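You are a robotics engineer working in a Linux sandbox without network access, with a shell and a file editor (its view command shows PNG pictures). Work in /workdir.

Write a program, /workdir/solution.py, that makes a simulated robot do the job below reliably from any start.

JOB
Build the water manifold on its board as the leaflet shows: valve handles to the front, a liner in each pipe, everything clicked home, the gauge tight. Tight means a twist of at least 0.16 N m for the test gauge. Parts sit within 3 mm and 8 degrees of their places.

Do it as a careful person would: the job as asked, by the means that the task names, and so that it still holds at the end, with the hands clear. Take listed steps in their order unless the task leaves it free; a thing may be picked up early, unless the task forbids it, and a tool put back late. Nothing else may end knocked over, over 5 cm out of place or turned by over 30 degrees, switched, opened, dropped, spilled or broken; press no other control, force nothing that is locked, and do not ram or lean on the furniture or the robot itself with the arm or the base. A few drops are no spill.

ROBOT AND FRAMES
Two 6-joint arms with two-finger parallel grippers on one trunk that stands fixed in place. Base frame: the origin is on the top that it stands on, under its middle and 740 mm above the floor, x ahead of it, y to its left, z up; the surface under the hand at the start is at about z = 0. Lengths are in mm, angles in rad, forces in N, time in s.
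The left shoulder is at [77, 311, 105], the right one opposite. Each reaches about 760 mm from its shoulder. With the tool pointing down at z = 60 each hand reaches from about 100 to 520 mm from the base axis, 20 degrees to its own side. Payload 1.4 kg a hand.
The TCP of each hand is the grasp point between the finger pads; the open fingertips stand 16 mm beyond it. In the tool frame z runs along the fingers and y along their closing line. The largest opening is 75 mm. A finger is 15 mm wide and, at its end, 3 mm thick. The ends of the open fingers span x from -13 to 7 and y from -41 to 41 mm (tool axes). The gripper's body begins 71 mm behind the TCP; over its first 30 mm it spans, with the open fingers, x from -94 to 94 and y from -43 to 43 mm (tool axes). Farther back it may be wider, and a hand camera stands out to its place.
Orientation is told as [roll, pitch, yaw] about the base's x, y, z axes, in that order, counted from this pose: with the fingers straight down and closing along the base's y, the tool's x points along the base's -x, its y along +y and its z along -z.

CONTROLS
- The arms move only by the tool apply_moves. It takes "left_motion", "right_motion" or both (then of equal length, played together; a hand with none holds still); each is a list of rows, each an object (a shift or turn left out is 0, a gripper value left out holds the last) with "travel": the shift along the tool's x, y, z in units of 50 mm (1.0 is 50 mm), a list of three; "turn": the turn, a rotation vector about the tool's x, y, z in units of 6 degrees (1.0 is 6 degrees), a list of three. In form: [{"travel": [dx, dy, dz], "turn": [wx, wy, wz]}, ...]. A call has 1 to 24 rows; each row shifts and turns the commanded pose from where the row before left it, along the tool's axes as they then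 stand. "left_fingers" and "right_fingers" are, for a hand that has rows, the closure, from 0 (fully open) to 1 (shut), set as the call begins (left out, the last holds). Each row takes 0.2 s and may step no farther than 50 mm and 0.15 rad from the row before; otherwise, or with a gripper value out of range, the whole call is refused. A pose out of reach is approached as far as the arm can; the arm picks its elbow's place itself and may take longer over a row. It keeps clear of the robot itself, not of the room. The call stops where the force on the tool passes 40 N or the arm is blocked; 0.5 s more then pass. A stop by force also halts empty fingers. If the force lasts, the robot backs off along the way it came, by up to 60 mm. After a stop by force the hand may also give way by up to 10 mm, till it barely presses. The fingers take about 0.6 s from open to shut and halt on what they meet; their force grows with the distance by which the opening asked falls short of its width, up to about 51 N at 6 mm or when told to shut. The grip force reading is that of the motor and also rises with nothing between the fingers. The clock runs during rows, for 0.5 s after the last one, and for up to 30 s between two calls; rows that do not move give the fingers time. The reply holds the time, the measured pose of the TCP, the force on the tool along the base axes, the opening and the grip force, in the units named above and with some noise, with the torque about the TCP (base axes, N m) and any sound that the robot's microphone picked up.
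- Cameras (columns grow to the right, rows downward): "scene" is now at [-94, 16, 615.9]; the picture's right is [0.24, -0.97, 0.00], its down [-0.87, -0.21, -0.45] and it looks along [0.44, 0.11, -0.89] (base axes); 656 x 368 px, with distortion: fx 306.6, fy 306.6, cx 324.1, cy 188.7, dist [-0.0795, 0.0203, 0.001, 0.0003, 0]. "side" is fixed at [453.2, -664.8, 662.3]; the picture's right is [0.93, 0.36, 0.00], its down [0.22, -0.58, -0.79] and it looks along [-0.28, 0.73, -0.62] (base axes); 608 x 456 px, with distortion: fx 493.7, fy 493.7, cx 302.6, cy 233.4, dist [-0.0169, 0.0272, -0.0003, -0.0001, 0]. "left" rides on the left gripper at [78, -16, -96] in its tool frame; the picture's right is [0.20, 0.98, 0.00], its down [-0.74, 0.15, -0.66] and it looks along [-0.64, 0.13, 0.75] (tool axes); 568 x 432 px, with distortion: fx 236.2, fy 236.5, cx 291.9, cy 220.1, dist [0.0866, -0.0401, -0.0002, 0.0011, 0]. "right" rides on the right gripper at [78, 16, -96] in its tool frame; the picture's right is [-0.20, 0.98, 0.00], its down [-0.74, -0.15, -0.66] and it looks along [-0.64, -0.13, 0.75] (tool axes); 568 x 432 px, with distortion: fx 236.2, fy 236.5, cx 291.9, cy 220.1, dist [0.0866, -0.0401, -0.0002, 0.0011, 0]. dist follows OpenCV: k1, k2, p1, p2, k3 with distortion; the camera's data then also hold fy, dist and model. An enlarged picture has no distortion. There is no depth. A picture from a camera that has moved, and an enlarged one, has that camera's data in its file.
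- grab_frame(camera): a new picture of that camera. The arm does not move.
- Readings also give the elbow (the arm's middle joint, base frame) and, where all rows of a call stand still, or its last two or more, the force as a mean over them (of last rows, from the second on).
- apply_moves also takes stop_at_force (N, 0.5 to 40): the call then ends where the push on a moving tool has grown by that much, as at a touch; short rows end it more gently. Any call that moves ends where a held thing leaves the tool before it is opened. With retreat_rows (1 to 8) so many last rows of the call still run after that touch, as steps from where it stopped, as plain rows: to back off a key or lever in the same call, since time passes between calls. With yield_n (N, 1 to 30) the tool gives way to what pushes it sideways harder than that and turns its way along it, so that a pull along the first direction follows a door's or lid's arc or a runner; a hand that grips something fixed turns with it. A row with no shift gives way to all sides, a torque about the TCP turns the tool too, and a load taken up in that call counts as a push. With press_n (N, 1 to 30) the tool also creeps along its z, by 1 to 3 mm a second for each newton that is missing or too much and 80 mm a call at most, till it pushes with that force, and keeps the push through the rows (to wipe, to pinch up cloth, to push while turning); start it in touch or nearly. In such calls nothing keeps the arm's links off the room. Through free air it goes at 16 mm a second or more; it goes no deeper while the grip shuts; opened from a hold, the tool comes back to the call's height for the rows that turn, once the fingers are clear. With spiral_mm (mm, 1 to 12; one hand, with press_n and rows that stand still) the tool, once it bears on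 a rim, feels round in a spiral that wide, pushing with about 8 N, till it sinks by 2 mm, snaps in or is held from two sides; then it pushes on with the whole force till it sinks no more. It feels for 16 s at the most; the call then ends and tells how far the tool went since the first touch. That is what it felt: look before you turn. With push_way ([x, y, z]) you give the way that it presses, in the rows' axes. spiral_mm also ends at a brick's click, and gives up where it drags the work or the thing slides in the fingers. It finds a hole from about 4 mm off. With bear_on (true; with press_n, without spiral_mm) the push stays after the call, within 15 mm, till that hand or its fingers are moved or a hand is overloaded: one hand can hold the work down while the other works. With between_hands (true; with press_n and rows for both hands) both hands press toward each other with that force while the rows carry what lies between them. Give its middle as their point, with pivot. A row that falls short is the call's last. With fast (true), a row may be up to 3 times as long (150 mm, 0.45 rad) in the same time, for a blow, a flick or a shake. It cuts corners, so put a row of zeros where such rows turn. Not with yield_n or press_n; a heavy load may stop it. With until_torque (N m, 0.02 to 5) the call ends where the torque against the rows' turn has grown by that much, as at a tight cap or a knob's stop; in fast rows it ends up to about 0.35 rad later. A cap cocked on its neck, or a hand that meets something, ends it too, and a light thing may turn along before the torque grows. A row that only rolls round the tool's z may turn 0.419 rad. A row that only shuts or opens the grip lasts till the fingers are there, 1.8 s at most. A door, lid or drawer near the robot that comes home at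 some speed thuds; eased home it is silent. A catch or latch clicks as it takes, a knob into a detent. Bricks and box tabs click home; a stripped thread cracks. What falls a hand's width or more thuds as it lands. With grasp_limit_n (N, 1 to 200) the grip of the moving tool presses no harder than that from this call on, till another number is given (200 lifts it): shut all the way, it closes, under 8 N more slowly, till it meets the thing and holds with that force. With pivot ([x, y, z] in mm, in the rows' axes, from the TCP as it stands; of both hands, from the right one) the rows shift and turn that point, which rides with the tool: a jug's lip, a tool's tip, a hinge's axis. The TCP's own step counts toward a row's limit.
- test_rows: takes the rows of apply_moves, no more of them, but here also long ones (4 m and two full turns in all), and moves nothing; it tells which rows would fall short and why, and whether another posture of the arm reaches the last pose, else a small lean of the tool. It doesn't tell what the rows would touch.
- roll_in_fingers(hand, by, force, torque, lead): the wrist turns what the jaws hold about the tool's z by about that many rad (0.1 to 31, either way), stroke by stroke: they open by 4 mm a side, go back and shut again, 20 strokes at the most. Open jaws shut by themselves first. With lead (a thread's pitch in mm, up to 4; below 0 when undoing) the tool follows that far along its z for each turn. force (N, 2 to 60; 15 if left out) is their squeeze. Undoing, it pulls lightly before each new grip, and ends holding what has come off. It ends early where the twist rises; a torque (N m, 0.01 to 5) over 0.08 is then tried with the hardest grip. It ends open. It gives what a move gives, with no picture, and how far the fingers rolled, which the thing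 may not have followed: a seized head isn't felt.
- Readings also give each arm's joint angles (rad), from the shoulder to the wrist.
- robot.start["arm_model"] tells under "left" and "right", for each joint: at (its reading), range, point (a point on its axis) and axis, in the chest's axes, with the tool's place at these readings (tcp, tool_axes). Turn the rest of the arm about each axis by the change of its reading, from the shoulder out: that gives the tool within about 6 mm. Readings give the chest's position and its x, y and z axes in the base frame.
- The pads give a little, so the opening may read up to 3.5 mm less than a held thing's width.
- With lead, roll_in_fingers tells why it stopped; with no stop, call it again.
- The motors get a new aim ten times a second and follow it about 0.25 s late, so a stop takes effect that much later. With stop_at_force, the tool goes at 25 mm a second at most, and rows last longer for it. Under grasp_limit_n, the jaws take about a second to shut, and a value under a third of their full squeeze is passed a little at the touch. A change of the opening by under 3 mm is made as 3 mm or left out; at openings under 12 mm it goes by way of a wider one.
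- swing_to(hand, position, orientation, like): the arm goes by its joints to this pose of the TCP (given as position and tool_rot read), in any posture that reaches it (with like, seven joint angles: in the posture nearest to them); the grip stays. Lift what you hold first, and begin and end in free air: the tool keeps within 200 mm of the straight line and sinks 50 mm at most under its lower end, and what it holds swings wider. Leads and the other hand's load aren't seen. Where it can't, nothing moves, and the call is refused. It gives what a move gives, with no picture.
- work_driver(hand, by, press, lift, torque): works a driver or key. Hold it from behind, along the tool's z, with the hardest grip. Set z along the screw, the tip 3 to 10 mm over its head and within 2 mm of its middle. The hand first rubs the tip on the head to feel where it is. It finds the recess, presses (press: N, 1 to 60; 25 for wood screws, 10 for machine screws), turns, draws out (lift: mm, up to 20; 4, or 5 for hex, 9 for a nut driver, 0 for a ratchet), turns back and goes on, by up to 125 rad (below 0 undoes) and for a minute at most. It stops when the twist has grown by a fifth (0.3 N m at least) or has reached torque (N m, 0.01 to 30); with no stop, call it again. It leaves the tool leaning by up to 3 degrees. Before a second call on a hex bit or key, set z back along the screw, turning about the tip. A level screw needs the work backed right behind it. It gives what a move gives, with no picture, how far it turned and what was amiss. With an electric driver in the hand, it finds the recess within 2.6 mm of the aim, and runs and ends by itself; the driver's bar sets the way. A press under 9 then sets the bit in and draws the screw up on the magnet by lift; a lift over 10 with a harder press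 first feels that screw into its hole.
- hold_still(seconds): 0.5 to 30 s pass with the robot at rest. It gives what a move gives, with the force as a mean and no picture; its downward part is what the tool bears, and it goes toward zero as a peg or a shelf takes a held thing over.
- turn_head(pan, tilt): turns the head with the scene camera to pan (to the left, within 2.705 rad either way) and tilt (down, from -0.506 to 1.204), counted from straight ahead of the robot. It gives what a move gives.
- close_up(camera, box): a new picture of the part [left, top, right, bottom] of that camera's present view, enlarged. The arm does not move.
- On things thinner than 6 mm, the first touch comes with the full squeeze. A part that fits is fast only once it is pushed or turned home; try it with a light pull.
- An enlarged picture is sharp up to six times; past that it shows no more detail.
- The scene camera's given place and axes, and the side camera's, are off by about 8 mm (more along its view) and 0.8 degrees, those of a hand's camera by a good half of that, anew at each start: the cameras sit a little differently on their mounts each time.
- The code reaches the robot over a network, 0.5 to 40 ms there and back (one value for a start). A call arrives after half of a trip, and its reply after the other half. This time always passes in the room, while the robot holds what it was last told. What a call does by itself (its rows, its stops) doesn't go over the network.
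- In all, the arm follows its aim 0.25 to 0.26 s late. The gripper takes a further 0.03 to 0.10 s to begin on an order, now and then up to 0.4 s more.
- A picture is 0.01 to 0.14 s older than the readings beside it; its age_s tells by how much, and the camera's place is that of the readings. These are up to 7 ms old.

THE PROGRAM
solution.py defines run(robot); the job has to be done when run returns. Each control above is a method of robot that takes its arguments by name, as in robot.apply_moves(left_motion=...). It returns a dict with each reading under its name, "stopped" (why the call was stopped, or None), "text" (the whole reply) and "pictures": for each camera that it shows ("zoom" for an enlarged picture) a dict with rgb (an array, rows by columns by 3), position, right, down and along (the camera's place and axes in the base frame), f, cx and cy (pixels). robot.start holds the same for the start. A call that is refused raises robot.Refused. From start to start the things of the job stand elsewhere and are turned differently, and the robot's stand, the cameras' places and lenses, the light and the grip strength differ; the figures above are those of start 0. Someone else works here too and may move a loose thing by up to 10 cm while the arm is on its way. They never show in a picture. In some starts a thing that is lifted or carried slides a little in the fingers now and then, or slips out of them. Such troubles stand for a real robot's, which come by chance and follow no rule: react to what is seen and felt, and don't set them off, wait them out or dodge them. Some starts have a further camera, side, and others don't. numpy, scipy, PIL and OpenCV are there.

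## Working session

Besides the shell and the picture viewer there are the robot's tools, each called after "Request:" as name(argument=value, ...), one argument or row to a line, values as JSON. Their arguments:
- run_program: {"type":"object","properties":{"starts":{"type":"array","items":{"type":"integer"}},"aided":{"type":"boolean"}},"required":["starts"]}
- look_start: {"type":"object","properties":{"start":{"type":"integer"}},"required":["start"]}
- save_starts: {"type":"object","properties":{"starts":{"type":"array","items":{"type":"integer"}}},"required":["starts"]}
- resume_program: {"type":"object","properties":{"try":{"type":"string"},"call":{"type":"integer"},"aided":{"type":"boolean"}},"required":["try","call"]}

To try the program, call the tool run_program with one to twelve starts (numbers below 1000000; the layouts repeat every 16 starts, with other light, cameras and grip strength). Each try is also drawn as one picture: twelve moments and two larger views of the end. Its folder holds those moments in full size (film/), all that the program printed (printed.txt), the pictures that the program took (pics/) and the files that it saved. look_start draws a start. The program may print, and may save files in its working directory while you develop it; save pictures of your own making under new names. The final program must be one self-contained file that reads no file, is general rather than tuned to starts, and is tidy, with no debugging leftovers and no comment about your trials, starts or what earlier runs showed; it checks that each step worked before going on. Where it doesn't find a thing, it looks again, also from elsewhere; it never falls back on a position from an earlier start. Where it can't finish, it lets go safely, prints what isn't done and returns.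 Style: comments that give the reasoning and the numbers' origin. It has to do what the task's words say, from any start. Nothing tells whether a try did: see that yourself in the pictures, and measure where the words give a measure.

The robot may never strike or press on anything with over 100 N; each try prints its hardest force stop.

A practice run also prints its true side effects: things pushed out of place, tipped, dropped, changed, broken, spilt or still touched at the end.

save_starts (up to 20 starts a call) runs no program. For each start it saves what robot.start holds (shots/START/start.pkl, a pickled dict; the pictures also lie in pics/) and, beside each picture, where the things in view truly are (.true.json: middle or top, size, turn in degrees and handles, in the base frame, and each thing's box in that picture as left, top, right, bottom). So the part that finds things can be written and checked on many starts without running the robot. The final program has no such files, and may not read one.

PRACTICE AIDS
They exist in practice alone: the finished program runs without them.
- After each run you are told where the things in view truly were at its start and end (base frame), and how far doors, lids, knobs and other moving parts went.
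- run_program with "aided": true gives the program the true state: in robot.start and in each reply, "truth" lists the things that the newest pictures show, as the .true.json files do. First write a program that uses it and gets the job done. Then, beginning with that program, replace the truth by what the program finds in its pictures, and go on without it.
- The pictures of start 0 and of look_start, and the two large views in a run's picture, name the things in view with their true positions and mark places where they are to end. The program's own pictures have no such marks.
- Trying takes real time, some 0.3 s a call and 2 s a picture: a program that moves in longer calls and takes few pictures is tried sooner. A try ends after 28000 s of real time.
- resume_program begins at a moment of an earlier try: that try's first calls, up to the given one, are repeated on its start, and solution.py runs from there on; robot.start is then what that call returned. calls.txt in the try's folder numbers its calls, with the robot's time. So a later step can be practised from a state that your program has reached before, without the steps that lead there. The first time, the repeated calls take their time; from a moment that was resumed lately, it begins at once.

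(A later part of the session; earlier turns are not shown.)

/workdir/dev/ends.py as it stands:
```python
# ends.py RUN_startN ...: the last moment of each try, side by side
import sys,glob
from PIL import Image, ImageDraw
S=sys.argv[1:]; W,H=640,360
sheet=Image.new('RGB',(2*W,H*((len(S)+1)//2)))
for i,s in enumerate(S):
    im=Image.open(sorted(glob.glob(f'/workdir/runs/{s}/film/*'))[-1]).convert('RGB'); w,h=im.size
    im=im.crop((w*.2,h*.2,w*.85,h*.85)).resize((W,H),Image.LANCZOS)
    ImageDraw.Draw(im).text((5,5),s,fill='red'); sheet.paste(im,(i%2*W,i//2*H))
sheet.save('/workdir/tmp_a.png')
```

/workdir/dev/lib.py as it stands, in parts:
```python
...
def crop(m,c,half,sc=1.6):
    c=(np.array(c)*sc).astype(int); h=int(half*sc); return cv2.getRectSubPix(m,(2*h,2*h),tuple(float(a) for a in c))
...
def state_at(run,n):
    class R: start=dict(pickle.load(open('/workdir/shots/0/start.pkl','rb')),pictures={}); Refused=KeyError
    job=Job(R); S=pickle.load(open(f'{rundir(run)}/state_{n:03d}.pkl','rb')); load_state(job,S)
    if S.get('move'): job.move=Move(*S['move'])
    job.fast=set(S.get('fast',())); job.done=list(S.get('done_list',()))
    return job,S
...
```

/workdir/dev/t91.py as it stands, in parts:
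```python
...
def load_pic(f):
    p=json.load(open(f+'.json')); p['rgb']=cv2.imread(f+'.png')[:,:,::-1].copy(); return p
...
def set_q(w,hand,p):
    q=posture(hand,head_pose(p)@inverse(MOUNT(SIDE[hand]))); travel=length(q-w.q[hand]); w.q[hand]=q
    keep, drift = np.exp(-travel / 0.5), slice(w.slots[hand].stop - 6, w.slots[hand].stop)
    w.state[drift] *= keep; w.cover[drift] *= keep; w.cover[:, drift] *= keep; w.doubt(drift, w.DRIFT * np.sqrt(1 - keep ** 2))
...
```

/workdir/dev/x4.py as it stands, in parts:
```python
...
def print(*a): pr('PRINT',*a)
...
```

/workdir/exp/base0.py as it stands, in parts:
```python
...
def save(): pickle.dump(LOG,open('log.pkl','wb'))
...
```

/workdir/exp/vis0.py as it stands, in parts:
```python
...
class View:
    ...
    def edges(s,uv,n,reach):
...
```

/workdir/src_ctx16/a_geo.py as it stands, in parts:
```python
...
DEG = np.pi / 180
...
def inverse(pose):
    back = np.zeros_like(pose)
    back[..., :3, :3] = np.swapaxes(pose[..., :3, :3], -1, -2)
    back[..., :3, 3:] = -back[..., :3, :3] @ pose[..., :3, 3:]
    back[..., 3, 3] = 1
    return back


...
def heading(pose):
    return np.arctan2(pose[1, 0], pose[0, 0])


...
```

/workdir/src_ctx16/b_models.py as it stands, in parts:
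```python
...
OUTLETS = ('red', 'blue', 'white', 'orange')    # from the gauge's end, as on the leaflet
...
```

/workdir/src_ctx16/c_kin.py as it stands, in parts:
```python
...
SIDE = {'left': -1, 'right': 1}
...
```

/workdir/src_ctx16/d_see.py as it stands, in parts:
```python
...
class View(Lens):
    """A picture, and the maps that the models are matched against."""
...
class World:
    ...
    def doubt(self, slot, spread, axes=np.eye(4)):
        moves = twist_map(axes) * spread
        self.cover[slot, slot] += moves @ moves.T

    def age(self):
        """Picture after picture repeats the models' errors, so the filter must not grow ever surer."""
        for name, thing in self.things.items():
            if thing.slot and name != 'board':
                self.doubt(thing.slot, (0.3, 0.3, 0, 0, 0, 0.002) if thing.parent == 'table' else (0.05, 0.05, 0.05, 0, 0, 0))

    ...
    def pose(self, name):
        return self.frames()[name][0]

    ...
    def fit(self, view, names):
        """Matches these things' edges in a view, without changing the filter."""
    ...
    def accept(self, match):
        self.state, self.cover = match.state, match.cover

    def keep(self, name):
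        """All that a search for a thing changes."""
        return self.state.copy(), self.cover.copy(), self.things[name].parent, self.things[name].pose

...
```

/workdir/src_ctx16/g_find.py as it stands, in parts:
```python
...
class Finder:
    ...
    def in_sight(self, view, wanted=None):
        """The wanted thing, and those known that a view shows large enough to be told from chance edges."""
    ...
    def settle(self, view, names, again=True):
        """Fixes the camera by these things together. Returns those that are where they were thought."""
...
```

Request:
run_program(
  starts=[224,225,226,227,235,237,238,254],
)

```text
start 224: the program ran to its end; ended at 1059 s after 818 calls; force stops 0; side effects: none; picture: runs/062_start224/film.png
truly, at the start (base frame, mm): brass manifold bar middle [364.0, 159.0, 26.0], turned -93.0 degrees; pipe liner middle [285.0, -127.0, 18.0], turned -90.0 degrees; pipe liner middle [285.0, -169.0, 18.0], turned -90.0 degrees; pipe liner middle [285.0, -211.0, 18.0], turned -90.0 degrees; pipe liner middle [285.0, -253.0, 18.0], turned -90.0 degrees; saddle clamp middle [401.0, 497.0, 9.0], turned -92.0 degrees; saddle clamp middle [385.0, 432.0, 9.0], turned -81.0 degrees; test gauge middle [390.0, 565.0, 31.0], turned -90.0 degrees; red ball valve middle [264.0, 380.0, 33.0], turned -116.0 degrees; blue ball valve middle [109.0, 454.0, 33.0], turned -70.0 degrees; white ball valve middle [277.0, 471.0, 33.0], turned -81.0 degrees; orange ball valve middle [161.0, 371.0, 33.0], turned -114.0 degrees; red pipe length middle [360.0, -169.0, 48.0], turned -90.0 degrees; blue pipe length middle [360.0, -253.0, 48.0], turned -90.0 degrees; white pipe length middle [360.0, -127.0, 48.0], turned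 -90.0 degrees; orange pipe length middle [360.0, -211.0, 48.0], turned -90.0 degrees
truly, at the end (base frame, mm): brass manifold bar middle [255.0, 145.0, 56.0], turned -90.0 degrees; pipe liner middle [255.0, 197.0, 182.0], turned -61.0 degrees; pipe liner middle [255.0, 141.0, 182.0], turned -73.0 degrees; pipe liner middle [255.0, 85.0, 182.0], turned -78.0 degrees; pipe liner middle [254.0, 29.0, 182.0], turned -44.0 degrees; saddle clamp middle [255.0, 308.0, 65.0], turned -90.0 degrees; saddle clamp middle [255.0, -18.0, 65.0], turned -90.0 degrees; test gauge middle [255.0, 257.0, 81.0], turned 179.0 degrees; red ball valve middle [249.0, 197.0, 94.0], turned -90.0 degrees; blue ball valve middle [249.0, 141.0, 94.0], turned -89.0 degrees; white ball valve middle [249.0, 85.0, 94.0], turned -89.0 degrees; orange ball valve middle [249.0, 29.0, 94.0], turned -89.0 degrees; red pipe length middle [255.0, 197.0, 148.0], turned -44.0 degrees; blue pipe length middle [255.0, 141.0, 148.0], turned -44.0 degrees; white pipe length middle [255.0, 85.0, 148.0], turned -59.0 degrees; orange pipe length middle [255.0, 29.0, 148.0], turned -44.0 degrees
The manifold is built.

start 225: the program ran to its end; ended at 1026 s after 780 calls; force stops 0; side effects: none; picture: runs/062_start225/film.png
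truly, at the start (base frame, mm): brass manifold bar middle [374.0, 98.0, 26.0], turned -106.0 degrees; pipe liner middle [285.0, -127.0, 18.0], turned -90.0 degrees; pipe liner middle [286.0, -169.0, 18.0], turned -85.0 degrees; pipe liner middle [285.0, -211.0, 18.0], turned -90.0 degrees; pipe liner middle [285.0, -254.0, 18.0], turned -80.0 degrees; saddle clamp middle [400.0, 493.0, 9.0], turned -60.0 degrees; saddle clamp middle [385.0, 385.0, 9.0], turned -62.0 degrees; test gauge middle [390.0, 565.0, 31.0], turned -90.0 degrees; red ball valve middle [293.0, 539.0, 33.0], turned -118.0 degrees; blue ball valve middle [210.0, 585.0, 33.0], turned -87.0 degrees; white ball valve middle [254.0, 422.0, 33.0], turned -113.0 degrees; orange ball valve middle [183.0, 507.0, 33.0], turned -75.0 degrees; red pipe length middle [360.0, -169.0, 48.0], turned -90.0 degrees; blue pipe length middle [360.0, -253.0, 48.0], turned -90.0 degrees; white pipe length middle [360.0, -127.0, 48.0], turned -90.0 degrees; orange pipe length middle [360.0, -211.0, 48.0], turned -90.0 degrees
truly, at the end (base frame, mm): brass manifold bar middle [255.0, 145.0, 56.0], turned -90.0 degrees; pipe liner middle [255.0, 197.0, 182.0], turned -76.0 degrees; pipe liner middle [255.0, 141.0, 182.0], turned -60.0 degrees; pipe liner middle [255.0, 29.0, 182.0], turned -37.0 degrees; saddle clamp middle [255.0, 308.0, 65.0], turned -90.0 degrees; saddle clamp middle [255.0, -18.0, 65.0], turned -90.0 degrees; test gauge middle [255.0, 257.0, 81.0], turned -165.0 degrees; red ball valve middle [249.0, 197.0, 94.0], turned -90.0 degrees; blue ball valve middle [249.0, 141.0, 94.0], turned -90.0 degrees; white ball valve middle [249.0, 85.0, 94.0], turned -90.0 degrees; orange ball valve middle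 [249.0, 29.0, 94.0], turned -90.0 degrees; red pipe length middle [255.0, 197.0, 148.0], turned -45.0 degrees; blue pipe length middle [255.0, 141.0, 148.0], turned -30.0 degrees; white pipe length middle [255.0, 85.0, 148.0], turned -60.0 degrees; orange pipe length middle [255.0, 29.0, 148.0], turned -45.0 degrees; red test cap middle [255.0, 197.0, 185.0], turned -59.0 degrees
The manifold is built.

start 226: the program ran to its end; ended at 986 s after 782 calls; force stops 0; side effects: none; picture: runs/062_start226/film.png
truly, at the start (base frame, mm): brass manifold bar middle [354.0, 253.0, 26.0], turned -79.0 degrees; pipe liner middle [285.0, -77.0, 18.0], turned -90.0 degrees; pipe liner middle [285.0, -119.0, 18.0], turned -90.0 degrees; pipe liner middle [285.0, -161.0, 18.0], turned -90.0 degrees; pipe liner middle [285.0, -203.0, 18.0], turned -90.0 degrees; saddle clamp middle [266.0, 497.0, 9.0], turned -100.0 degrees; saddle clamp middle [372.0, 489.0, 9.0], turned -55.0 degrees; test gauge middle [390.0, 615.0, 31.0], turned -90.0 degrees; red ball valve middle [301.0, 551.0, 33.0], turned -70.0 degrees; blue ball valve middle [151.0, 536.0, 33.0], turned -126.0 degrees; white ball valve middle [192.0, 432.0, 33.0], turned -115.0 degrees; orange ball valve middle [121.0, 447.0, 33.0], turned -128.0 degrees; red pipe length middle [360.0, -119.0, 48.0], turned -90.0 degrees; blue pipe length middle [360.0, -203.0, 48.0], turned -90.0 degrees; white pipe length middle [360.0, -77.0, 48.0], turned -90.0 degrees; orange pipe length middle [360.0, -161.0, 48.0], turned -90.0 degrees
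truly, at the end (base frame, mm): brass manifold bar middle [255.0, 195.0, 56.0], turned -90.0 degrees; pipe liner middle [255.0, 247.0, 182.0], turned -44.0 degrees; pipe liner middle [255.0, 191.0, 182.0], turned -59.0 degrees; pipe liner middle [255.0, 135.0, 182.0], turned -77.0 degrees; pipe liner middle [255.0, 79.0, 182.0], turned -75.0 degrees; saddle clamp middle [255.0, 358.0, 65.0], turned -90.0 degrees; saddle clamp middle [255.0, 32.0, 65.0], turned -90.0 degrees; test gauge middle [255.0, 307.0, 81.0], turned 123.0 degrees; red ball valve middle [249.0, 247.0, 94.0], turned -90.0 degrees; blue ball valve middle [249.0, 191.0, 94.0], turned -90.0 degrees; white ball valve middle [249.0, 135.0, 94.0], turned -89.0 degrees; orange ball valve middle [249.0, 79.0, 94.0], turned -90.0 degrees; red pipe length middle [255.0, 247.0, 148.0], turned -44.0 degrees; blue pipe length middle [255.0, 191.0, 148.0], turned -29.0 degrees; white pipe length middle [255.0, 135.0, 148.0], turned -89.0 degrees; orange pipe length middle [255.0, 79.0, 148.0], turned -60.0 degrees
The manifold is built.

start 227: the program ran to its end; ended at 1040 s after 769 calls; force stops 0; side effects: none; picture: runs/062_start227/film.png
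truly, at the start (base frame, mm): brass manifold bar middle [385.0, 190.0, 26.0], turned -99.0 degrees; pipe liner middle [285.0, -127.0, 18.0], turned -90.0 degrees; pipe liner middle [285.0, -169.0, 18.0], turned -90.0 degrees; pipe liner middle [285.0, -211.0, 18.0], turned -90.0 degrees; pipe liner middle [285.0, -253.0, 18.0], turned -90.0 degrees; saddle clamp middle [406.0, 471.0, 9.0], turned -104.0 degrees; saddle clamp middle [425.0, 405.0, 9.0], turned -65.0 degrees; test gauge middle [390.0, 565.0, 31.0], turned -90.0 degrees; red ball valve middle [175.0, 423.0, 33.0], turned -70.0 degrees; blue ball valve middle [241.0, 544.0, 33.0], turned -58.0 degrees; white ball valve middle [267.0, 380.0, 33.0], turned -74.0 degrees; orange ball valve middle [286.0, 439.0, 33.0], turned -98.0 degrees; red pipe length middle [360.0, -169.0, 48.0], turned -90.0 degrees; blue pipe length middle [360.0, -253.0, 48.0], turned -90.0 degrees; white pipe length middle [360.0, -127.0, 48.0], turned -90.0 degrees; orange pipe length middle [360.0, -211.0, 48.0], turned -90.0 degrees
truly, at the end (base frame, mm): brass manifold bar middle [255.0, 145.0, 56.0], turned -90.0 degrees; pipe liner middle [255.0, 197.0, 182.0], turned -60.0 degrees; pipe liner middle [255.0, 141.0, 182.0], turned -60.0 degrees; pipe liner middle [255.0, 85.0, 182.0], turned -75.0 degrees; pipe liner middle [254.0, 29.0, 182.0], turned -44.0 degrees; saddle clamp middle [255.0, 308.0, 65.0], turned -90.0 degrees; saddle clamp middle [255.0, -18.0, 65.0], turned -90.0 degrees; test gauge middle [255.0, 257.0, 81.0], turned 180.0 degrees; red ball valve middle [249.0, 197.0, 94.0], turned -90.0 degrees; blue ball valve middle [249.0, 141.0, 94.0], turned -90.0 degrees; white ball valve middle [249.0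, 85.0, 94.0], turned -91.0 degrees; orange ball valve middle [249.0, 29.0, 94.0], turned -90.0 degrees; red pipe length middle [255.0, 197.0, 148.0], turned -44.0 degrees; blue pipe length middle [255.0, 141.0, 148.0], turned -45.0 degrees; white pipe length middle [255.0, 85.0, 148.0], turned -61.0 degrees; orange pipe length middle [255.0, 29.0, 148.0], turned -45.0 degrees
The manifold is built.

start 235: the program ran to its end; ended at 993 s after 775 calls; force stops 0; side effects: none; picture: runs/062_start235/film.png
truly, at the start (base frame, mm): brass manifold bar middle [360.0, 89.0, 26.0], turned -93.0 degrees; pipe liner middle [285.0, -127.0, 18.0], turned -90.0 degrees; pipe liner middle [285.0, -169.0, 18.0], turned -90.0 degrees; pipe liner middle [285.0, -211.0, 18.0], turned -90.0 degrees; pipe liner middle [285.0, -253.0, 18.0], turned -90.0 degrees; saddle clamp middle [402.0, 483.0, 9.0], turned -73.0 degrees; saddle clamp middle [449.0, 382.0, 9.0], turned -60.0 degrees; test gauge middle [390.0, 565.0, 31.0], turned -90.0 degrees; red ball valve middle [211.0, 382.0, 33.0], turned -113.0 degrees; blue ball valve middle [193.0, 556.0, 33.0], turned -104.0 degrees; white ball valve middle [366.0, 347.0, 33.0], turned -80.0 degrees; orange ball valve middle [256.0, 451.0, 33.0], turned -78.0 degrees; red pipe length middle [360.0, -169.0, 48.0], turned -90.0 degrees; blue pipe length middle [360.0, -253.0, 48.0], turned -90.0 degrees; white pipe length middle [360.0, -127.0, 48.0], turned -90.0 degrees; orange pipe length middle [360.0, -211.0, 48.0], turned -90.0 degrees
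truly, at the end (base frame, mm): brass manifold bar middle [255.0, 145.0, 56.0], turned -90.0 degrees; pipe liner middle [255.0, 197.0, 182.0], turned -76.0 degrees; pipe liner middle [255.0, 141.0, 182.0], turned -75.0 degrees; pipe liner middle [255.0, 85.0, 182.0], turned -72.0 degrees; pipe liner middle [255.0, 29.0, 182.0], turned -45.0 degrees; saddle clamp middle [255.0, 308.0, 65.0], turned -90.0 degrees; saddle clamp middle [255.0, -18.0, 65.0], turned -90.0 degrees; test gauge middle [255.0, 257.0, 81.0], turned 165.0 degrees; red ball valve middle [249.0, 197.0, 94.0], turned -91.0 degrees; blue ball valve middle [249.0, 141.0, 94.0], turned -90.0 degrees; white ball valve middle [249.0, 84.0, 94.0], turned -84.0 degrees; orange ball valve middle [249.0, 29.0, 94.0], turned -90.0 degrees; red pipe length middle [255.0, 197.0, 148.0], turned -43.0 degrees; blue pipe length middle [255.0, 141.0, 148.0], turned -45.0 degrees; white pipe length middle [255.0, 85.0, 148.0], turned -60.0 degrees; orange pipe length middle [255.0, 29.0, 148.0], turned -45.0 degrees
The manifold is built.

start 237: the program ran to its end; ended at 1060 s after 792 calls; force stops 0; side effects: none; picture: runs/062_start237/film.png
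truly, at the start (base frame, mm): brass manifold bar middle [398.0, 96.0, 26.0], turned -94.0 degrees; pipe liner middle [285.0, -127.0, 18.0], turned -90.0 degrees; pipe liner middle [285.0, -169.0, 18.0], turned -90.0 degrees; pipe liner middle [285.0, -211.0, 18.0], turned -90.0 degrees; pipe liner middle [285.0, -253.0, 18.0], turned -90.0 degrees; saddle clamp middle [242.0, 529.0, 9.0], turned -79.0 degrees; saddle clamp middle [365.0, 454.0, 9.0], turned -69.0 degrees; test gauge middle [390.0, 565.0, 31.0], turned -90.0 degrees; red ball valve middle [310.0, 529.0, 33.0], turned -78.0 degrees; blue ball valve middle [195.0, 419.0, 33.0], turned -122.0 degrees; white ball valve middle [371.0, 347.0, 33.0], turned -77.0 degrees; orange ball valve middle [289.0, 401.0, 33.0], turned -117.0 degrees; red pipe length middle [360.0, -169.0, 48.0], turned -90.0 degrees; blue pipe length middle [360.0, -253.0, 48.0], turned -90.0 degrees; white pipe length middle [360.0, -127.0, 48.0], turned -90.0 degrees; orange pipe length middle [360.0, -211.0, 48.0], turned -90.0 degrees
truly, at the end (base frame, mm): brass manifold bar middle [255.0, 145.0, 56.0], turned -90.0 degrees; pipe liner middle [255.0, 196.0, 182.0], turned -29.0 degrees; pipe liner middle [255.0, 141.0, 182.0], turned -80.0 degrees; pipe liner middle [255.0, 85.0, 182.0], turned -72.0 degrees; pipe liner middle [255.0, 29.0, 182.0], turned -45.0 degrees; saddle clamp middle [255.0, 308.0, 65.0], turned -90.0 degrees; saddle clamp middle [255.0, -18.0, 65.0], turned -90.0 degrees; test gauge middle [255.0, 257.0, 81.0], turned 180.0 degrees; red ball valve middle [249.0, 197.0, 94.0], turned -90.0 degrees; blue ball valve middle [249.0, 141.0, 94.0], turned -90.0 degrees; white ball valve middle [249.0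, 85.0, 94.0], turned -89.0 degrees; orange ball valve middle [249.0, 29.0, 94.0], turned -90.0 degrees; red pipe length middle [255.0, 197.0, 148.0], turned -59.0 degrees; blue pipe length middle [255.0, 141.0, 148.0], turned -30.0 degrees; white pipe length middle [255.0, 85.0, 148.0], turned -59.0 degrees; orange pipe length middle [255.0, 29.0, 148.0], turned -45.0 degrees
Trying again: the left arm has no free way.
The manifold is built.

start 238: the program ran to its end; ended at 1234 s after 962 calls; force stops 0; side effects: none; picture: runs/062_start238/film.png
truly, at the start (base frame, mm): brass manifold bar middle [377.0, -140.0, 26.0], turned -91.0 degrees; pipe liner middle [285.0, -427.0, 18.0], turned -90.0 degrees; pipe liner middle [285.0, -469.0, 18.0], turned -90.0 degrees; pipe liner middle [284.0, -511.0, 18.0], turned -89.0 degrees; pipe liner middle [285.0, -553.0, 18.0], turned -90.0 degrees; saddle clamp middle [271.0, 228.0, 9.0], turned -109.0 degrees; saddle clamp middle [286.0, 165.0, 9.0], turned -81.0 degrees; test gauge middle [390.0, 265.0, 31.0], turned -90.0 degrees; red ball valve middle [168.0, 90.0, 33.0], turned -72.0 degrees; blue ball valve middle [235.0, 295.0, 33.0], turned -68.0 degrees; white ball valve middle [168.0, 16.0, 33.0], turned -100.0 degrees; orange ball valve middle [294.0, 66.0, 33.0], turned -97.0 degrees; red pipe length middle [360.0, -469.0, 48.0], turned -90.0 degrees; blue pipe length middle [360.0, -553.0, 48.0], turned -90.0 degrees; white pipe length middle [360.0, -427.0, 48.0], turned -90.0 degrees; orange pipe length middle [360.0, -511.0, 48.0], turned -90.0 degrees
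truly, at the end (base frame, mm): brass manifold bar middle [255.0, -155.0, 56.0], turned -90.0 degrees; pipe liner middle [254.0, -103.0, 182.0], turned -16.0 degrees; pipe liner middle [255.0, -159.0, 182.0], turned -32.0 degrees; pipe liner middle [255.0, -215.0, 182.0], turned -13.0 degrees; pipe liner middle [254.0, -271.0, 182.0], turned -64.0 degrees; saddle clamp middle [255.0, -318.0, 65.0], turned 90.0 degrees; saddle clamp middle [255.0, 8.0, 65.0], turned -90.0 degrees; test gauge middle [255.0, -43.0, 81.0], turned -45.0 degrees; red ball valve middle [249.0, -103.0, 94.0], turned -90.0 degrees; blue ball valve middle [249.0, -159.0, 94.0], turned -90.0 degrees; white ball valve middle [249.0, -215.0, 94.0], turned -90.0 degrees; orange ball valve middle [249.0, -271.0, 94.0], turned -90.0 degrees; red pipe length middle [255.0, -103.0, 148.0], turned 45.0 degrees; blue pipe length middle [255.0, -159.0, 148.0], turned 0.0 degrees; white pipe length middle [255.0, -215.0, 148.0], turned -60.0 degrees; orange pipe length middle [254.0, -271.0, 148.0], turned -45.0 degrees
The manifold is built.

start 254: the program ran to its end; ended at 1219 s after 973 calls; force stops 0; side effects: none; picture: runs/062_start254/film.png
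truly, at the start (base frame, mm): brass manifold bar middle [377.0, -140.0, 26.0], turned -91.0 degrees; pipe liner middle [285.0, -427.0, 18.0], turned -90.0 degrees; pipe liner middle [285.0, -469.0, 18.0], turned -90.0 degrees; pipe liner middle [284.0, -511.0, 18.0], turned -89.0 degrees; pipe liner middle [285.0, -553.0, 18.0], turned -90.0 degrees; saddle clamp middle [271.0, 228.0, 9.0], turned -109.0 degrees; saddle clamp middle [286.0, 165.0, 9.0], turned -81.0 degrees; test gauge middle [390.0, 265.0, 31.0], turned -90.0 degrees; red ball valve middle [168.0, 90.0, 33.0], turned -72.0 degrees; blue ball valve middle [235.0, 295.0, 33.0], turned -68.0 degrees; white ball valve middle [168.0, 16.0, 33.0], turned -100.0 degrees; orange ball valve middle [294.0, 66.0, 33.0], turned -97.0 degrees; red pipe length middle [360.0, -469.0, 48.0], turned -90.0 degrees; blue pipe length middle [360.0, -553.0, 48.0], turned -90.0 degrees; white pipe length middle [360.0, -427.0, 48.0], turned -90.0 degrees; orange pipe length middle [360.0, -511.0, 48.0], turned -90.0 degrees
truly, at the end (base frame, mm): brass manifold bar middle [255.0, -155.0, 56.0], turned -90.0 degrees; pipe liner middle [255.0, -102.0, 182.0], turned -14.0 degrees; pipe liner middle [255.0, -159.0, 182.0], turned -29.0 degrees; pipe liner middle [255.0, -214.0, 182.0], turned -29.0 degrees; pipe liner middle [254.0, -271.0, 182.0], turned -42.0 degrees; saddle clamp middle [255.0, 8.0, 65.0], turned -90.0 degrees; saddle clamp middle [255.0, -318.0, 65.0], turned 90.0 degrees; test gauge middle [255.0, -43.0, 81.0], turned -45.0 degrees; red ball valve middle [249.0, -103.0, 94.0], turned -90.0 degrees; blue ball valve middle [249.0, -159.0, 94.0], turned -90.0 degrees; white ball valve middle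 [249.0, -215.0, 94.0], turned -89.0 degrees; orange ball valve middle [249.0, -271.0, 94.0], turned -90.0 degrees; red pipe length middle [255.0, -103.0, 148.0], turned 45.0 degrees; blue pipe length middle [255.0, -159.0, 148.0], turned 1.0 degrees; white pipe length middle [255.0, -215.0, 148.0], turned -59.0 degrees; orange pipe length middle [254.0, -271.0, 148.0], turned -60.0 degrees
The manifold is built.
```

```bash
cd /workdir && python3 dev/ends.py 062_start224 062_start225 062_start226 062_start227 062_start235 062_start237 062_start238 062_start254; ls runs/062_start225/pics | grep png | tail -n 42 | tr '\n' ' '; echo; ls runs/062_start235/pics | grep png | tr '\n' ' '; cat dev/t91.py | head -50
```

```text
621_zoom.png 622_zoom.png 627_zoom.png 633_zoom.png 639_right.png 650_zoom.png 652_right.png 654_zoom.png 655_zoom.png 663_zoom.png 670_zoom.png 676_left.png 687_zoom.png 689_left.png 694_zoom.png 695_zoom.png 700_zoom.png 708_zoom.png 710_left.png 716_zoom.png 728_zoom.png 730_left.png 737_zoom.png 741_left.png 744_zoom.png 745_zoom.png 749_zoom.png 763_zoom.png 765_left.png 772_zoom.png 774_left.png 777_zoom.png 778_zoom.png 782_zoom.png 797_zoom.png 799_left.png 806_zoom.png 808_left.png 811_zoom.png 812_zoom.png 816_zoom.png 830_zoom.png 
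000_left.png 000_right.png 000_scene.png 000_side.png 007_scene.png 009_scene.png 010_zoom.png 011_zoom.png 012_zoom.png 013_zoom.png 014_zoom.png 015_zoom.png 019_left.png 020_left.png 029_left.png 031_left.png 033_left.png 046_left.png 048_left.png 062_left.png 072_left.png 075_left.png 083_left.png 085_left.png 088_left.png 094_left.png 107_left.png 109_left.png 117_left.png 120_left.png 123_left.png 131_left.png 135_left.png 144_left.png 157_left.png 159_left.png 167_left.png 170_left.png 172_left.png 178_left.png 246_left.png 248_left.png 256_left.png 258_left.png 260_left.png 266_left.png 279_left.png 281_left.png 288_left.png 291_left.png 293_left.png 297_left.png 308_left.png 310_left.png 318_left.png 320_left.png 322_left.png 327_left.png 340_left.png 342_left.png 349_left.png 352_left.png 355_left.png 360_left.png 371_left.png 373_left.png 381_zoom.png 383_left.png 387_zoom.png 388_zoom.png 396_zoom.png 405_zoom.png 407_left.png 412_zoom.png 425_zoom.png 431_right.png 438_zoom.png 440_right.png 443_zoom.png 444_zoom.png 453_zoom.png 464_zoom.png 466_right.png 473_zoom.png 475_right.png 478_zoom.png 479_zoom.png 485_zoom.png 498_zoom.png 500_right.png 507_zoom.png 510_right.png 513_zoom.png 514_zoom.png 519_zoom.png 531_zoom.png 538_left.png 549_zoom.png 551_left.png 554_zoom.png 555_zoom.png 559_zoom.png 565_zoom.png 568_left.png 577_zoom.png 579_left.png 582_zoom.png 583_zoom.png 589_zoom.png 595_zoom.png 597_left.png 607_zoom.png 609_left.png 612_zoom.png 613_zoom.png 617_zoom.png 619_zoom.png 620_zoom.png 628_zoom.png 634_zoom.png 640_right.png 647_zoom.png 649_right.png 652_zoom.png 653_zoom.png 657_zoom.png 663_zoom.png 670_left.png 677_zoom.png 680_left.png 682_zoom.png 683_zoom.png 687_zoom.png 695_zoom.png 697_left.png 702_zoom.png 716_zoom.png 718_left.png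 725_zoom.png 727_left.png 730_zoom.png 731_zoom.png 735_zoom.png 751_zoom.png 753_left.png 763_zoom.png 765_left.png 768_zoom.png 769_zoom.png 774_zoom.png 787_zoom.png 789_left.png 798_zoom.png 800_left.png 803_zoom.png 804_zoom.png 811_zoom.png 825_zoom.png exec(open('/workdir/dev/lib.py').read())
def load_pic(f):
    p=json.load(open(f+'.json')); p['rgb']=cv2.imread(f+'.png')[:,:,::-1].copy(); return p
MOUNT=lambda side: shift(78, 16.3 * side, -96.3) @ spin(2, 0.2044 * side) @ spin(1, -0.7152) @ spin(2, np.pi / 2)
def set_q(w,hand,p):
    q=posture(hand,head_pose(p)@inverse(MOUNT(SIDE[hand]))); travel=length(q-w.q[hand]); w.q[hand]=q
    keep, drift = np.exp(-travel / 0.5), slice(w.slots[hand].stop - 6, w.slots[hand].stop)
    w.state[drift] *= keep; w.cover[drift] *= keep; w.cover[:, drift] *= keep; w.doubt(drift, w.DRIFT * np.sqrt(1 - keep ** 2))
if __name__=='__main__':
  job,S=state_at('056',134); w,F=job.world,job.finder; ims=[]
  for sign in (-1,1): w.things[f'left finger {sign}'].pose=shift(y=sign*24.3)
  for n in (722,725,728,736,740,748,752,757,763,767,772,780,782,789,793,799,803,809,812,815,822,826,830,835,839,843,847,850,858,861,869,873,882,884,892):
    p=load_pic(f'runs/055_start210/pics/{n}_left'); set_q(w,'left',p); w.age(); v=View('left',p,job.rig.table_colour['left'])
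    s=F.settle(v,F.in_sight(v)); h=F.held(v,'gauge'); m=w.fit(v,['gauge'])
    print(n,len(s),h,'%.2f'%m.edges['gauge'],'off',(job.offset('gauge')*[1,1,1,1/DEG,1/DEG,1/DEG]).round(1),'height %.1f'%job.height('gauge'),'hold',(as_six(job.move.grasp@job.held('gauge'))*[1,1,1,1/DEG,1/DEG,1/DEG]).round(1))
    if n in (722,728,736,763,799,882): ims.append(crop(draw(v,p['rgb'],m.samples,m.hit,4),(292,205),70,4))
  mont(ims,3,'tmp_a.png')
```

View /workdir/tmp_a.png

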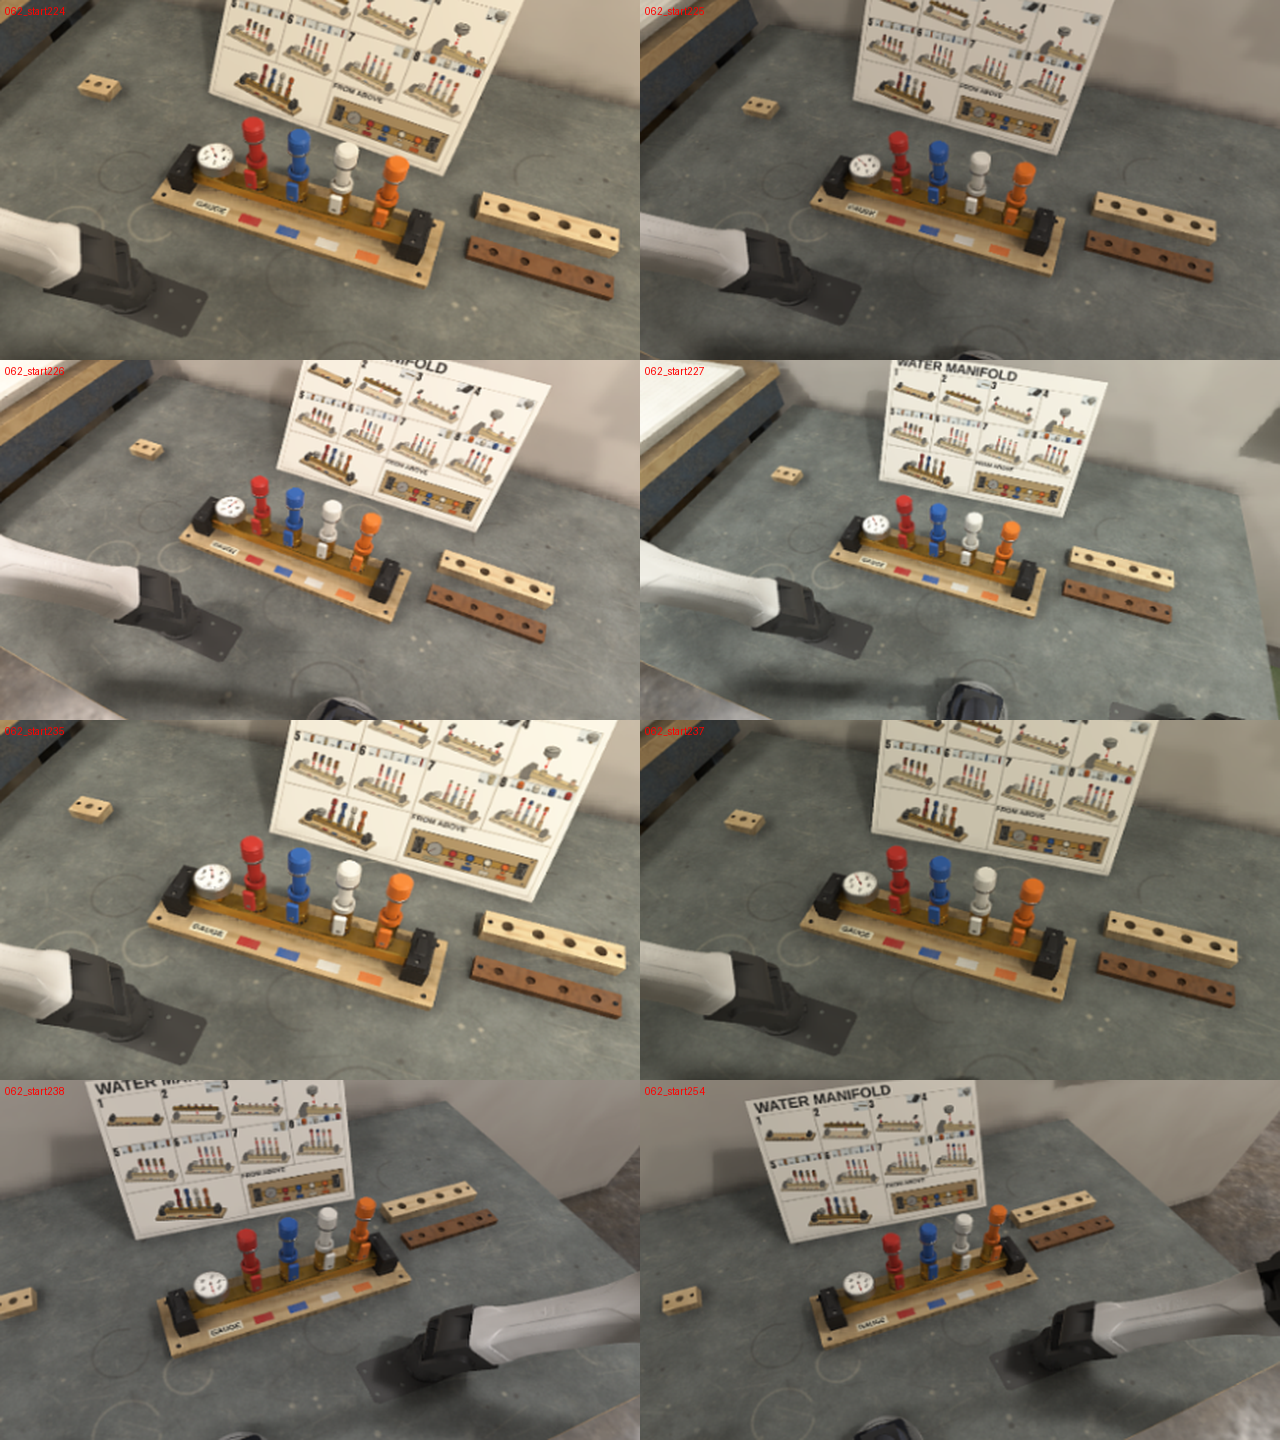

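```bash
cd /workdir && python3 - <<'EOF'
from PIL import Image, ImageDraw
L=[('062_start225',n) for n in ('633_zoom','774_left','777_zoom')]+[('062_start235',n) for n in ('308_left','310_left','318_left','320_left','322_left','327_left','340_left','342_left','371_left')]
W,H=426,324; sheet=Image.new('RGB',(3*W,H*4))
for i,(r,n) in enumerate(L):
    im=Image.open(f'runs/{r}/pics/{n}.png').convert('RGB'); w,h=im.size
    if 'left' in n: im=im.crop((w*.25,h*.2,w*.77,h*.72))
    im=im.resize((W,H),Image.LANCZOS); ImageDraw.Draw(im).text((5,5),r[9:]+' '+n,fill='red'); sheet.paste(im,(i%3*W,i//3*H))
sheet.save('tmp_b.png')
EOF
```

```text
(no output)
```

View /workdir/tmp_b.png

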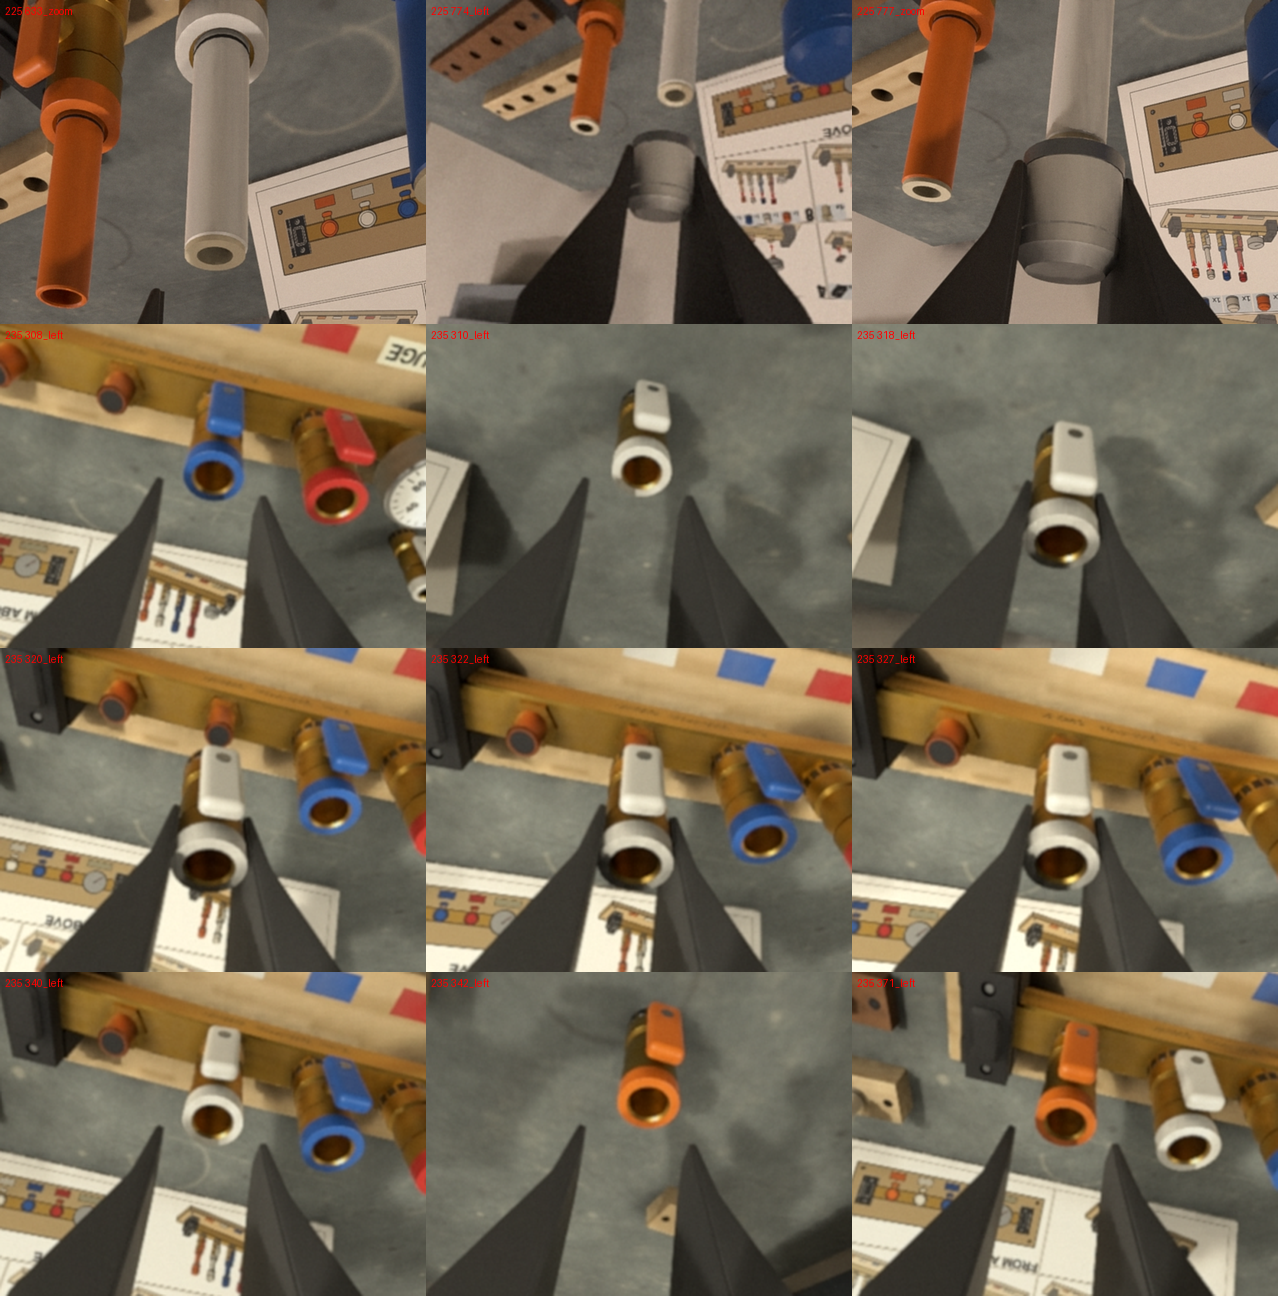

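```bash
cd /workdir && export OMP_NUM_THREADS=1 && grep -n "def state_at" -A8 dev/lib.py; ls runs/060_start219/state_*; grep -n "def settle" -A32 src/g_find.py; grep -n "def shake" -A12 src/g_find.py; grep -n "def loosen" -A10 src/g_find.py;  grep -n "def held" -A22 src/g_find.py
```

```text
83:def state_at(run,n):
84-    class R: start=dict(pickle.load(open('/workdir/shots/0/start.pkl','rb')),pictures={}); Refused=KeyError
85-    job=Job(R); S=pickle.load(open(f'{rundir(run)}/state_{n:03d}.pkl','rb')); load_state(job,S)
86-    if S.get('move'): job.move=Move(*S['move'])
87-    job.fast=set(S.get('fast',())); job.done=list(S.get('done_list',()))
88-    return job,S
89-def topview(job,centre,half=130,sc=2.2,extra=()):
90-    w=job.world; F=w.frames(); n=int(2*half*sc); m=np.full((n,n,3),90,np.uint8)
91-    col=dict(red=(40,40,220),blue=(220,90,40),white=(240,240,240),orange=(30,140,250))
runs/060_start219/state_013.pkl
runs/060_start219/state_024.pkl
runs/060_start219/state_048.pkl
runs/060_start219/state_057.pkl
runs/060_start219/state_080.pkl
runs/060_start219/state_089.pkl
runs/060_start219/state_114.pkl
runs/060_start219/state_123.pkl
runs/060_start219/state_202.pkl
runs/060_start219/state_211.pkl
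runs/060_start219/state_235.pkl
runs/060_start219/state_244.pkl
runs/060_start219/state_269.pkl
runs/060_start219/state_278.pkl
runs/060_start219/state_302.pkl
runs/060_start219/state_311.pkl
runs/060_start219/state_333.pkl
runs/060_start219/state_343.pkl
runs/060_start219/state_373.pkl
runs/060_start219/state_384.pkl
runs/060_start219/state_396.pkl
runs/060_start219/state_438.pkl
runs/060_start219/state_448.pkl
runs/060_start219/state_470.pkl
runs/060_start219/state_480.pkl
runs/060_start219/state_506.pkl
runs/060_start219/state_519.pkl
runs/060_start219/state_537.pkl
runs/060_start219/state_550.pkl
runs/060_start219/state_566.pkl
runs/060_start219/state_576.pkl
runs/060_start219/state_593.pkl
runs/060_start219/state_606.pkl
runs/060_start219/state_622.pkl
runs/060_start219/state_638.pkl
runs/060_start219/state_666.pkl
runs/060_start219/state_678.pkl
runs/060_start219/state_686.pkl
runs/060_start219/state_693.pkl
runs/060_start219/state_707.pkl
runs/060_start219/state_735.pkl
runs/060_start219/state_744.pkl
runs/060_start219/state_781.pkl
runs/060_start219/state_790.pkl
runs/060_start219/state_814.pkl
226:    def settle(self, view, names, again=True):
227-        """Fixes the camera by these things together. Returns those that are where they were thought."""
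228-        dropped = []
229-        for _ in range(3):
230-            if not names:
231-                break
232-            match = self.world.fit(view, names)
233-            sound = [name for name in names if match.sound(name)]
234-            amiss = [name for name in names if name not in sound and match.shown[name] > 0.12]
235-            if sound and not amiss:
236-                if match.strain < 7:
237-                    self.world.accept(match)
238-                    # With the camera fixed, things that stand a little off are easier to find.
239-                    return sound + self.settle(view, dropped * again, False)
240-                for name in sound:
241-                    self.shake(name)
242-            names, dropped = sound, dropped + amiss
243-        return []
244-
245-    def fit_fingers(self, view):
246-        """The fingers, which always show, tell how the camera sits on the hand."""
247-        names = [f'{view.camera} finger {sign}' for sign in (-1, 1)]
248-        match = self.world.fit(view, names)
249-        if all(match.good(name) for name in names):
250-            self.world.accept(match)
251-
252-    def find_board(self):
253-        for pan in (None, 0.0, 0.6, -0.6):
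254-            if pan is not None:
255-                self.rig.call('turn_head', pan=pan, tilt=0.95)
256-            if self.search('board', [self.rig.view('scene')], (120, 460, -450, 450)):
257-                return
258-        raise Trouble('the board is not to be seen')
451:    def shake(self, name):
452-        """Valves and pipes have a degree or so of play in their seats, and lean anew when touched."""
453-        if kind_of(name) in ('valve', 'pipe') and self.world.things[name].parent != 'table':
454-            play = 0.012 if kind_of(name) == 'pipe' else 0.005
455-            self.world.doubt(self.world.things[name].slot, (0, 0, 0, play, play, 0))
456-
457-    def held(self, view, name):
458-        """Finds a part in the fingers, where it may have slid and swivelled. Tells whether it was seen."""
459-        world, thing, hand = self.world, self.world.things[name], view.camera
460-        self.loosen(name, 0.7)
461-        match = world.fit(view, [name])
462-        if match.sound(name) and match.edges[name] > 0.72 and match.strain < 3.5:
463-            world.accept(match)
442:    def loosen(self, name, by):
443-        """A held part may shift and swivel in the plane of the fingers, hardly across it."""
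444-        world, thing = self.world, self.world.things[name]
445-        # A liner hangs by its thin flange, which lets it rock every way.
446-        turns = (0.04, 0.06, 0.04) if kind_of(name) == 'liner' else (0.004, 0.03, 0.004)
447-        pads = shift(GRIPS[kind_of(name)].pad[0], 0, GRIPS[kind_of(name)].pad[1])
448-        world.doubt(thing.slot, by * np.array([1, 0.15, 1, *turns]), inverse(thing.pose) @ pads)
449-        world.doubt(thing.slot, (0, 0, 0, 0, 0, 0.03 * by * (kind_of(name) == 'valve')))
450-
451-    def shake(self, name):
452-        """Valves and pipes have a degree or so of play in their seats, and lean anew when touched."""
457:    def held(self, view, name):
458-        """Finds a part in the fingers, where it may have slid and swivelled. Tells whether it was seen."""
459-        world, thing, hand = self.world, self.world.things[name], view.camera
460-        self.loosen(name, 0.7)
461-        match = world.fit(view, [name])
462-        if match.sound(name) and match.edges[name] > 0.72 and match.strain < 3.5:
463-            world.accept(match)
464-            return True
465-        kept = world.keep(name)
466-        tool, point = world.pose(hand), np.array(GRIPS[kind_of(name)].point, float)
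467-        was = inverse(tool) @ world.pose(name)
468-        x, z = np.meshgrid(np.arange(-24, 17, 2.0), np.arange(-12, 33, 2.0))
469-        places = carry(tool, np.c_[x.ravel(), 0 * x.ravel() + carry(was, point[None])[0, 1], z.ravel()])
470-        turns = tool @ spin(1, np.arange(-48, 49, 4) * DEG) @ was
471-        turns[:, :3, 3] = -turns[:, :3, :3] @ point
472-        poses = [was] + [inverse(tool) @ pose for _, pose in world.scan(view, thing.shape, places, turns, 2, 3)]
473-        # Another pose has to fit clearly better than the one that is known.
474-        least, edges = np.array([match.merit(name), match.edges[name]]) + 0.1 if match.sound(name) else (0, 0)
475-        if self.choose(name, self.leads(name, [(view, hand, pose, np.zeros(6)) for pose in poses], edges), least):
476-            return True
477-        world.restore(name, kept)
478-        if match.sound(name):
479-            world.accept(match)
```

```bash
cd /workdir && export OMP_NUM_THREADS=1 && cat > dev/t109.py <<'EOF'
# the valves' turn in the pictures of a tidy run, each fitted afresh
__name__='x'
exec(open('/workdir/dev/t91.py').read())
run='062_start235'; ims=[]
start={c:load_pic(f'runs/{run}/pics/000_{c}') for c in ('left','right')}
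def fresh(n):
    job,S=state_at('060_start219',n); w=job.world; w0=World()
    for h in SIDE:
        for k in (h,h+' camera'):
            s=w.slots[k]; w.state[s]=0; w.cover[s]=0; w.cover[:,s]=0; w.cover[s,s]=w0.cover[w0.slots[k],w0.slots[k]]
        job.rig.table_colour[h]=np.median(start[h]['rgb'][:260].reshape(-1,3),0)
    return job
for st,pics in ((302,['340_left']),(333,['371_left','383_left','407_left','440_right']),(438,['475_right']),(470,['510_right']),(506,['551_left','579_left','609_left','649_right']),(735,['765_left'])):
  job=fresh(st); w,F=job.world,job.finder
  for pn in pics:
    h=pn.split('_')[1]; p=load_pic(f'runs/{run}/pics/{pn}'); set_q(w,h,p); w.age(); v=View(h,p,job.rig.table_colour[h])
    for _ in range(3): s=F.settle(v,F.in_sight(v))
    line=pn+' n=%d'%len(s)
    for c in OUTLETS:
        name=c+' valve'
        if name not in s: continue
        k=w.keep(name); w.doubt(w.things[name].slot,(0,0,0,0,0,0.15)); m=w.fit(v,s); w.accept(m); m=w.fit(v,s); w.accept(m)
        line+=' | %s %.1f (%d/%d)'%(c,heading(inverse(w.pose('bar'))@w.pose(name))/DEG,100*m.shown[name],100*m.edges[name])
    print(line,flush=True)
EOF
timeout 500 python3 dev/t109.py
```

```text
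340_left n=13 | red 1.7 (100/65) | blue 2.0 (100/76) | white -0.1 (100/70)
371_left n=13 | red 0.5 (90/69) | blue 2.8 (100/77) | white 6.8 (100/88) | orange 0.6 (100/80)
383_left n=8 | red 0.3 (59/85) | blue -1.8 (71/82) | white 4.7 (82/70) | orange 0.5 (91/64)
407_left n=13 | red -0.9 (100/71) | blue -2.2 (100/76) | white 3.1 (98/69) | orange -1.3 (96/62)
440_right n=7 | red -0.3 (97/71) | blue 2.4 (85/83) | white 3.1 (22/96)
475_right n=10 | red -0.5 (82/76) | blue 2.0 (90/77) | white 4.8 (100/81) | orange 0.4 (36/87)
510_right n=12 | red -0.3 (68/78) | blue 1.4 (81/69) | white 8.0 (90/80) | orange 1.5 (100/73)
551_left n=15 | red -1.0 (88/77) | blue -2.0 (91/73) | white 2.7 (90/78) | orange -2.2 (88/67)
579_left n=13 | red 12.3 (34/85) | blue -1.8 (91/68) | white 2.4 (92/73) | orange -0.8 (89/74)
609_left n=11 | blue 0.2 (34/87) | white 3.8 (83/72) | orange -2.6 (91/74)
649_right n=12 | red 17.3 (67/62) | blue 1.3 (82/76) | white 7.2 (90/83) | orange 2.0 (61/80)
765_left n=13 | blue 1.3 (32/80) | white 4.5 (83/72) | orange 0.5 (92/69)
```

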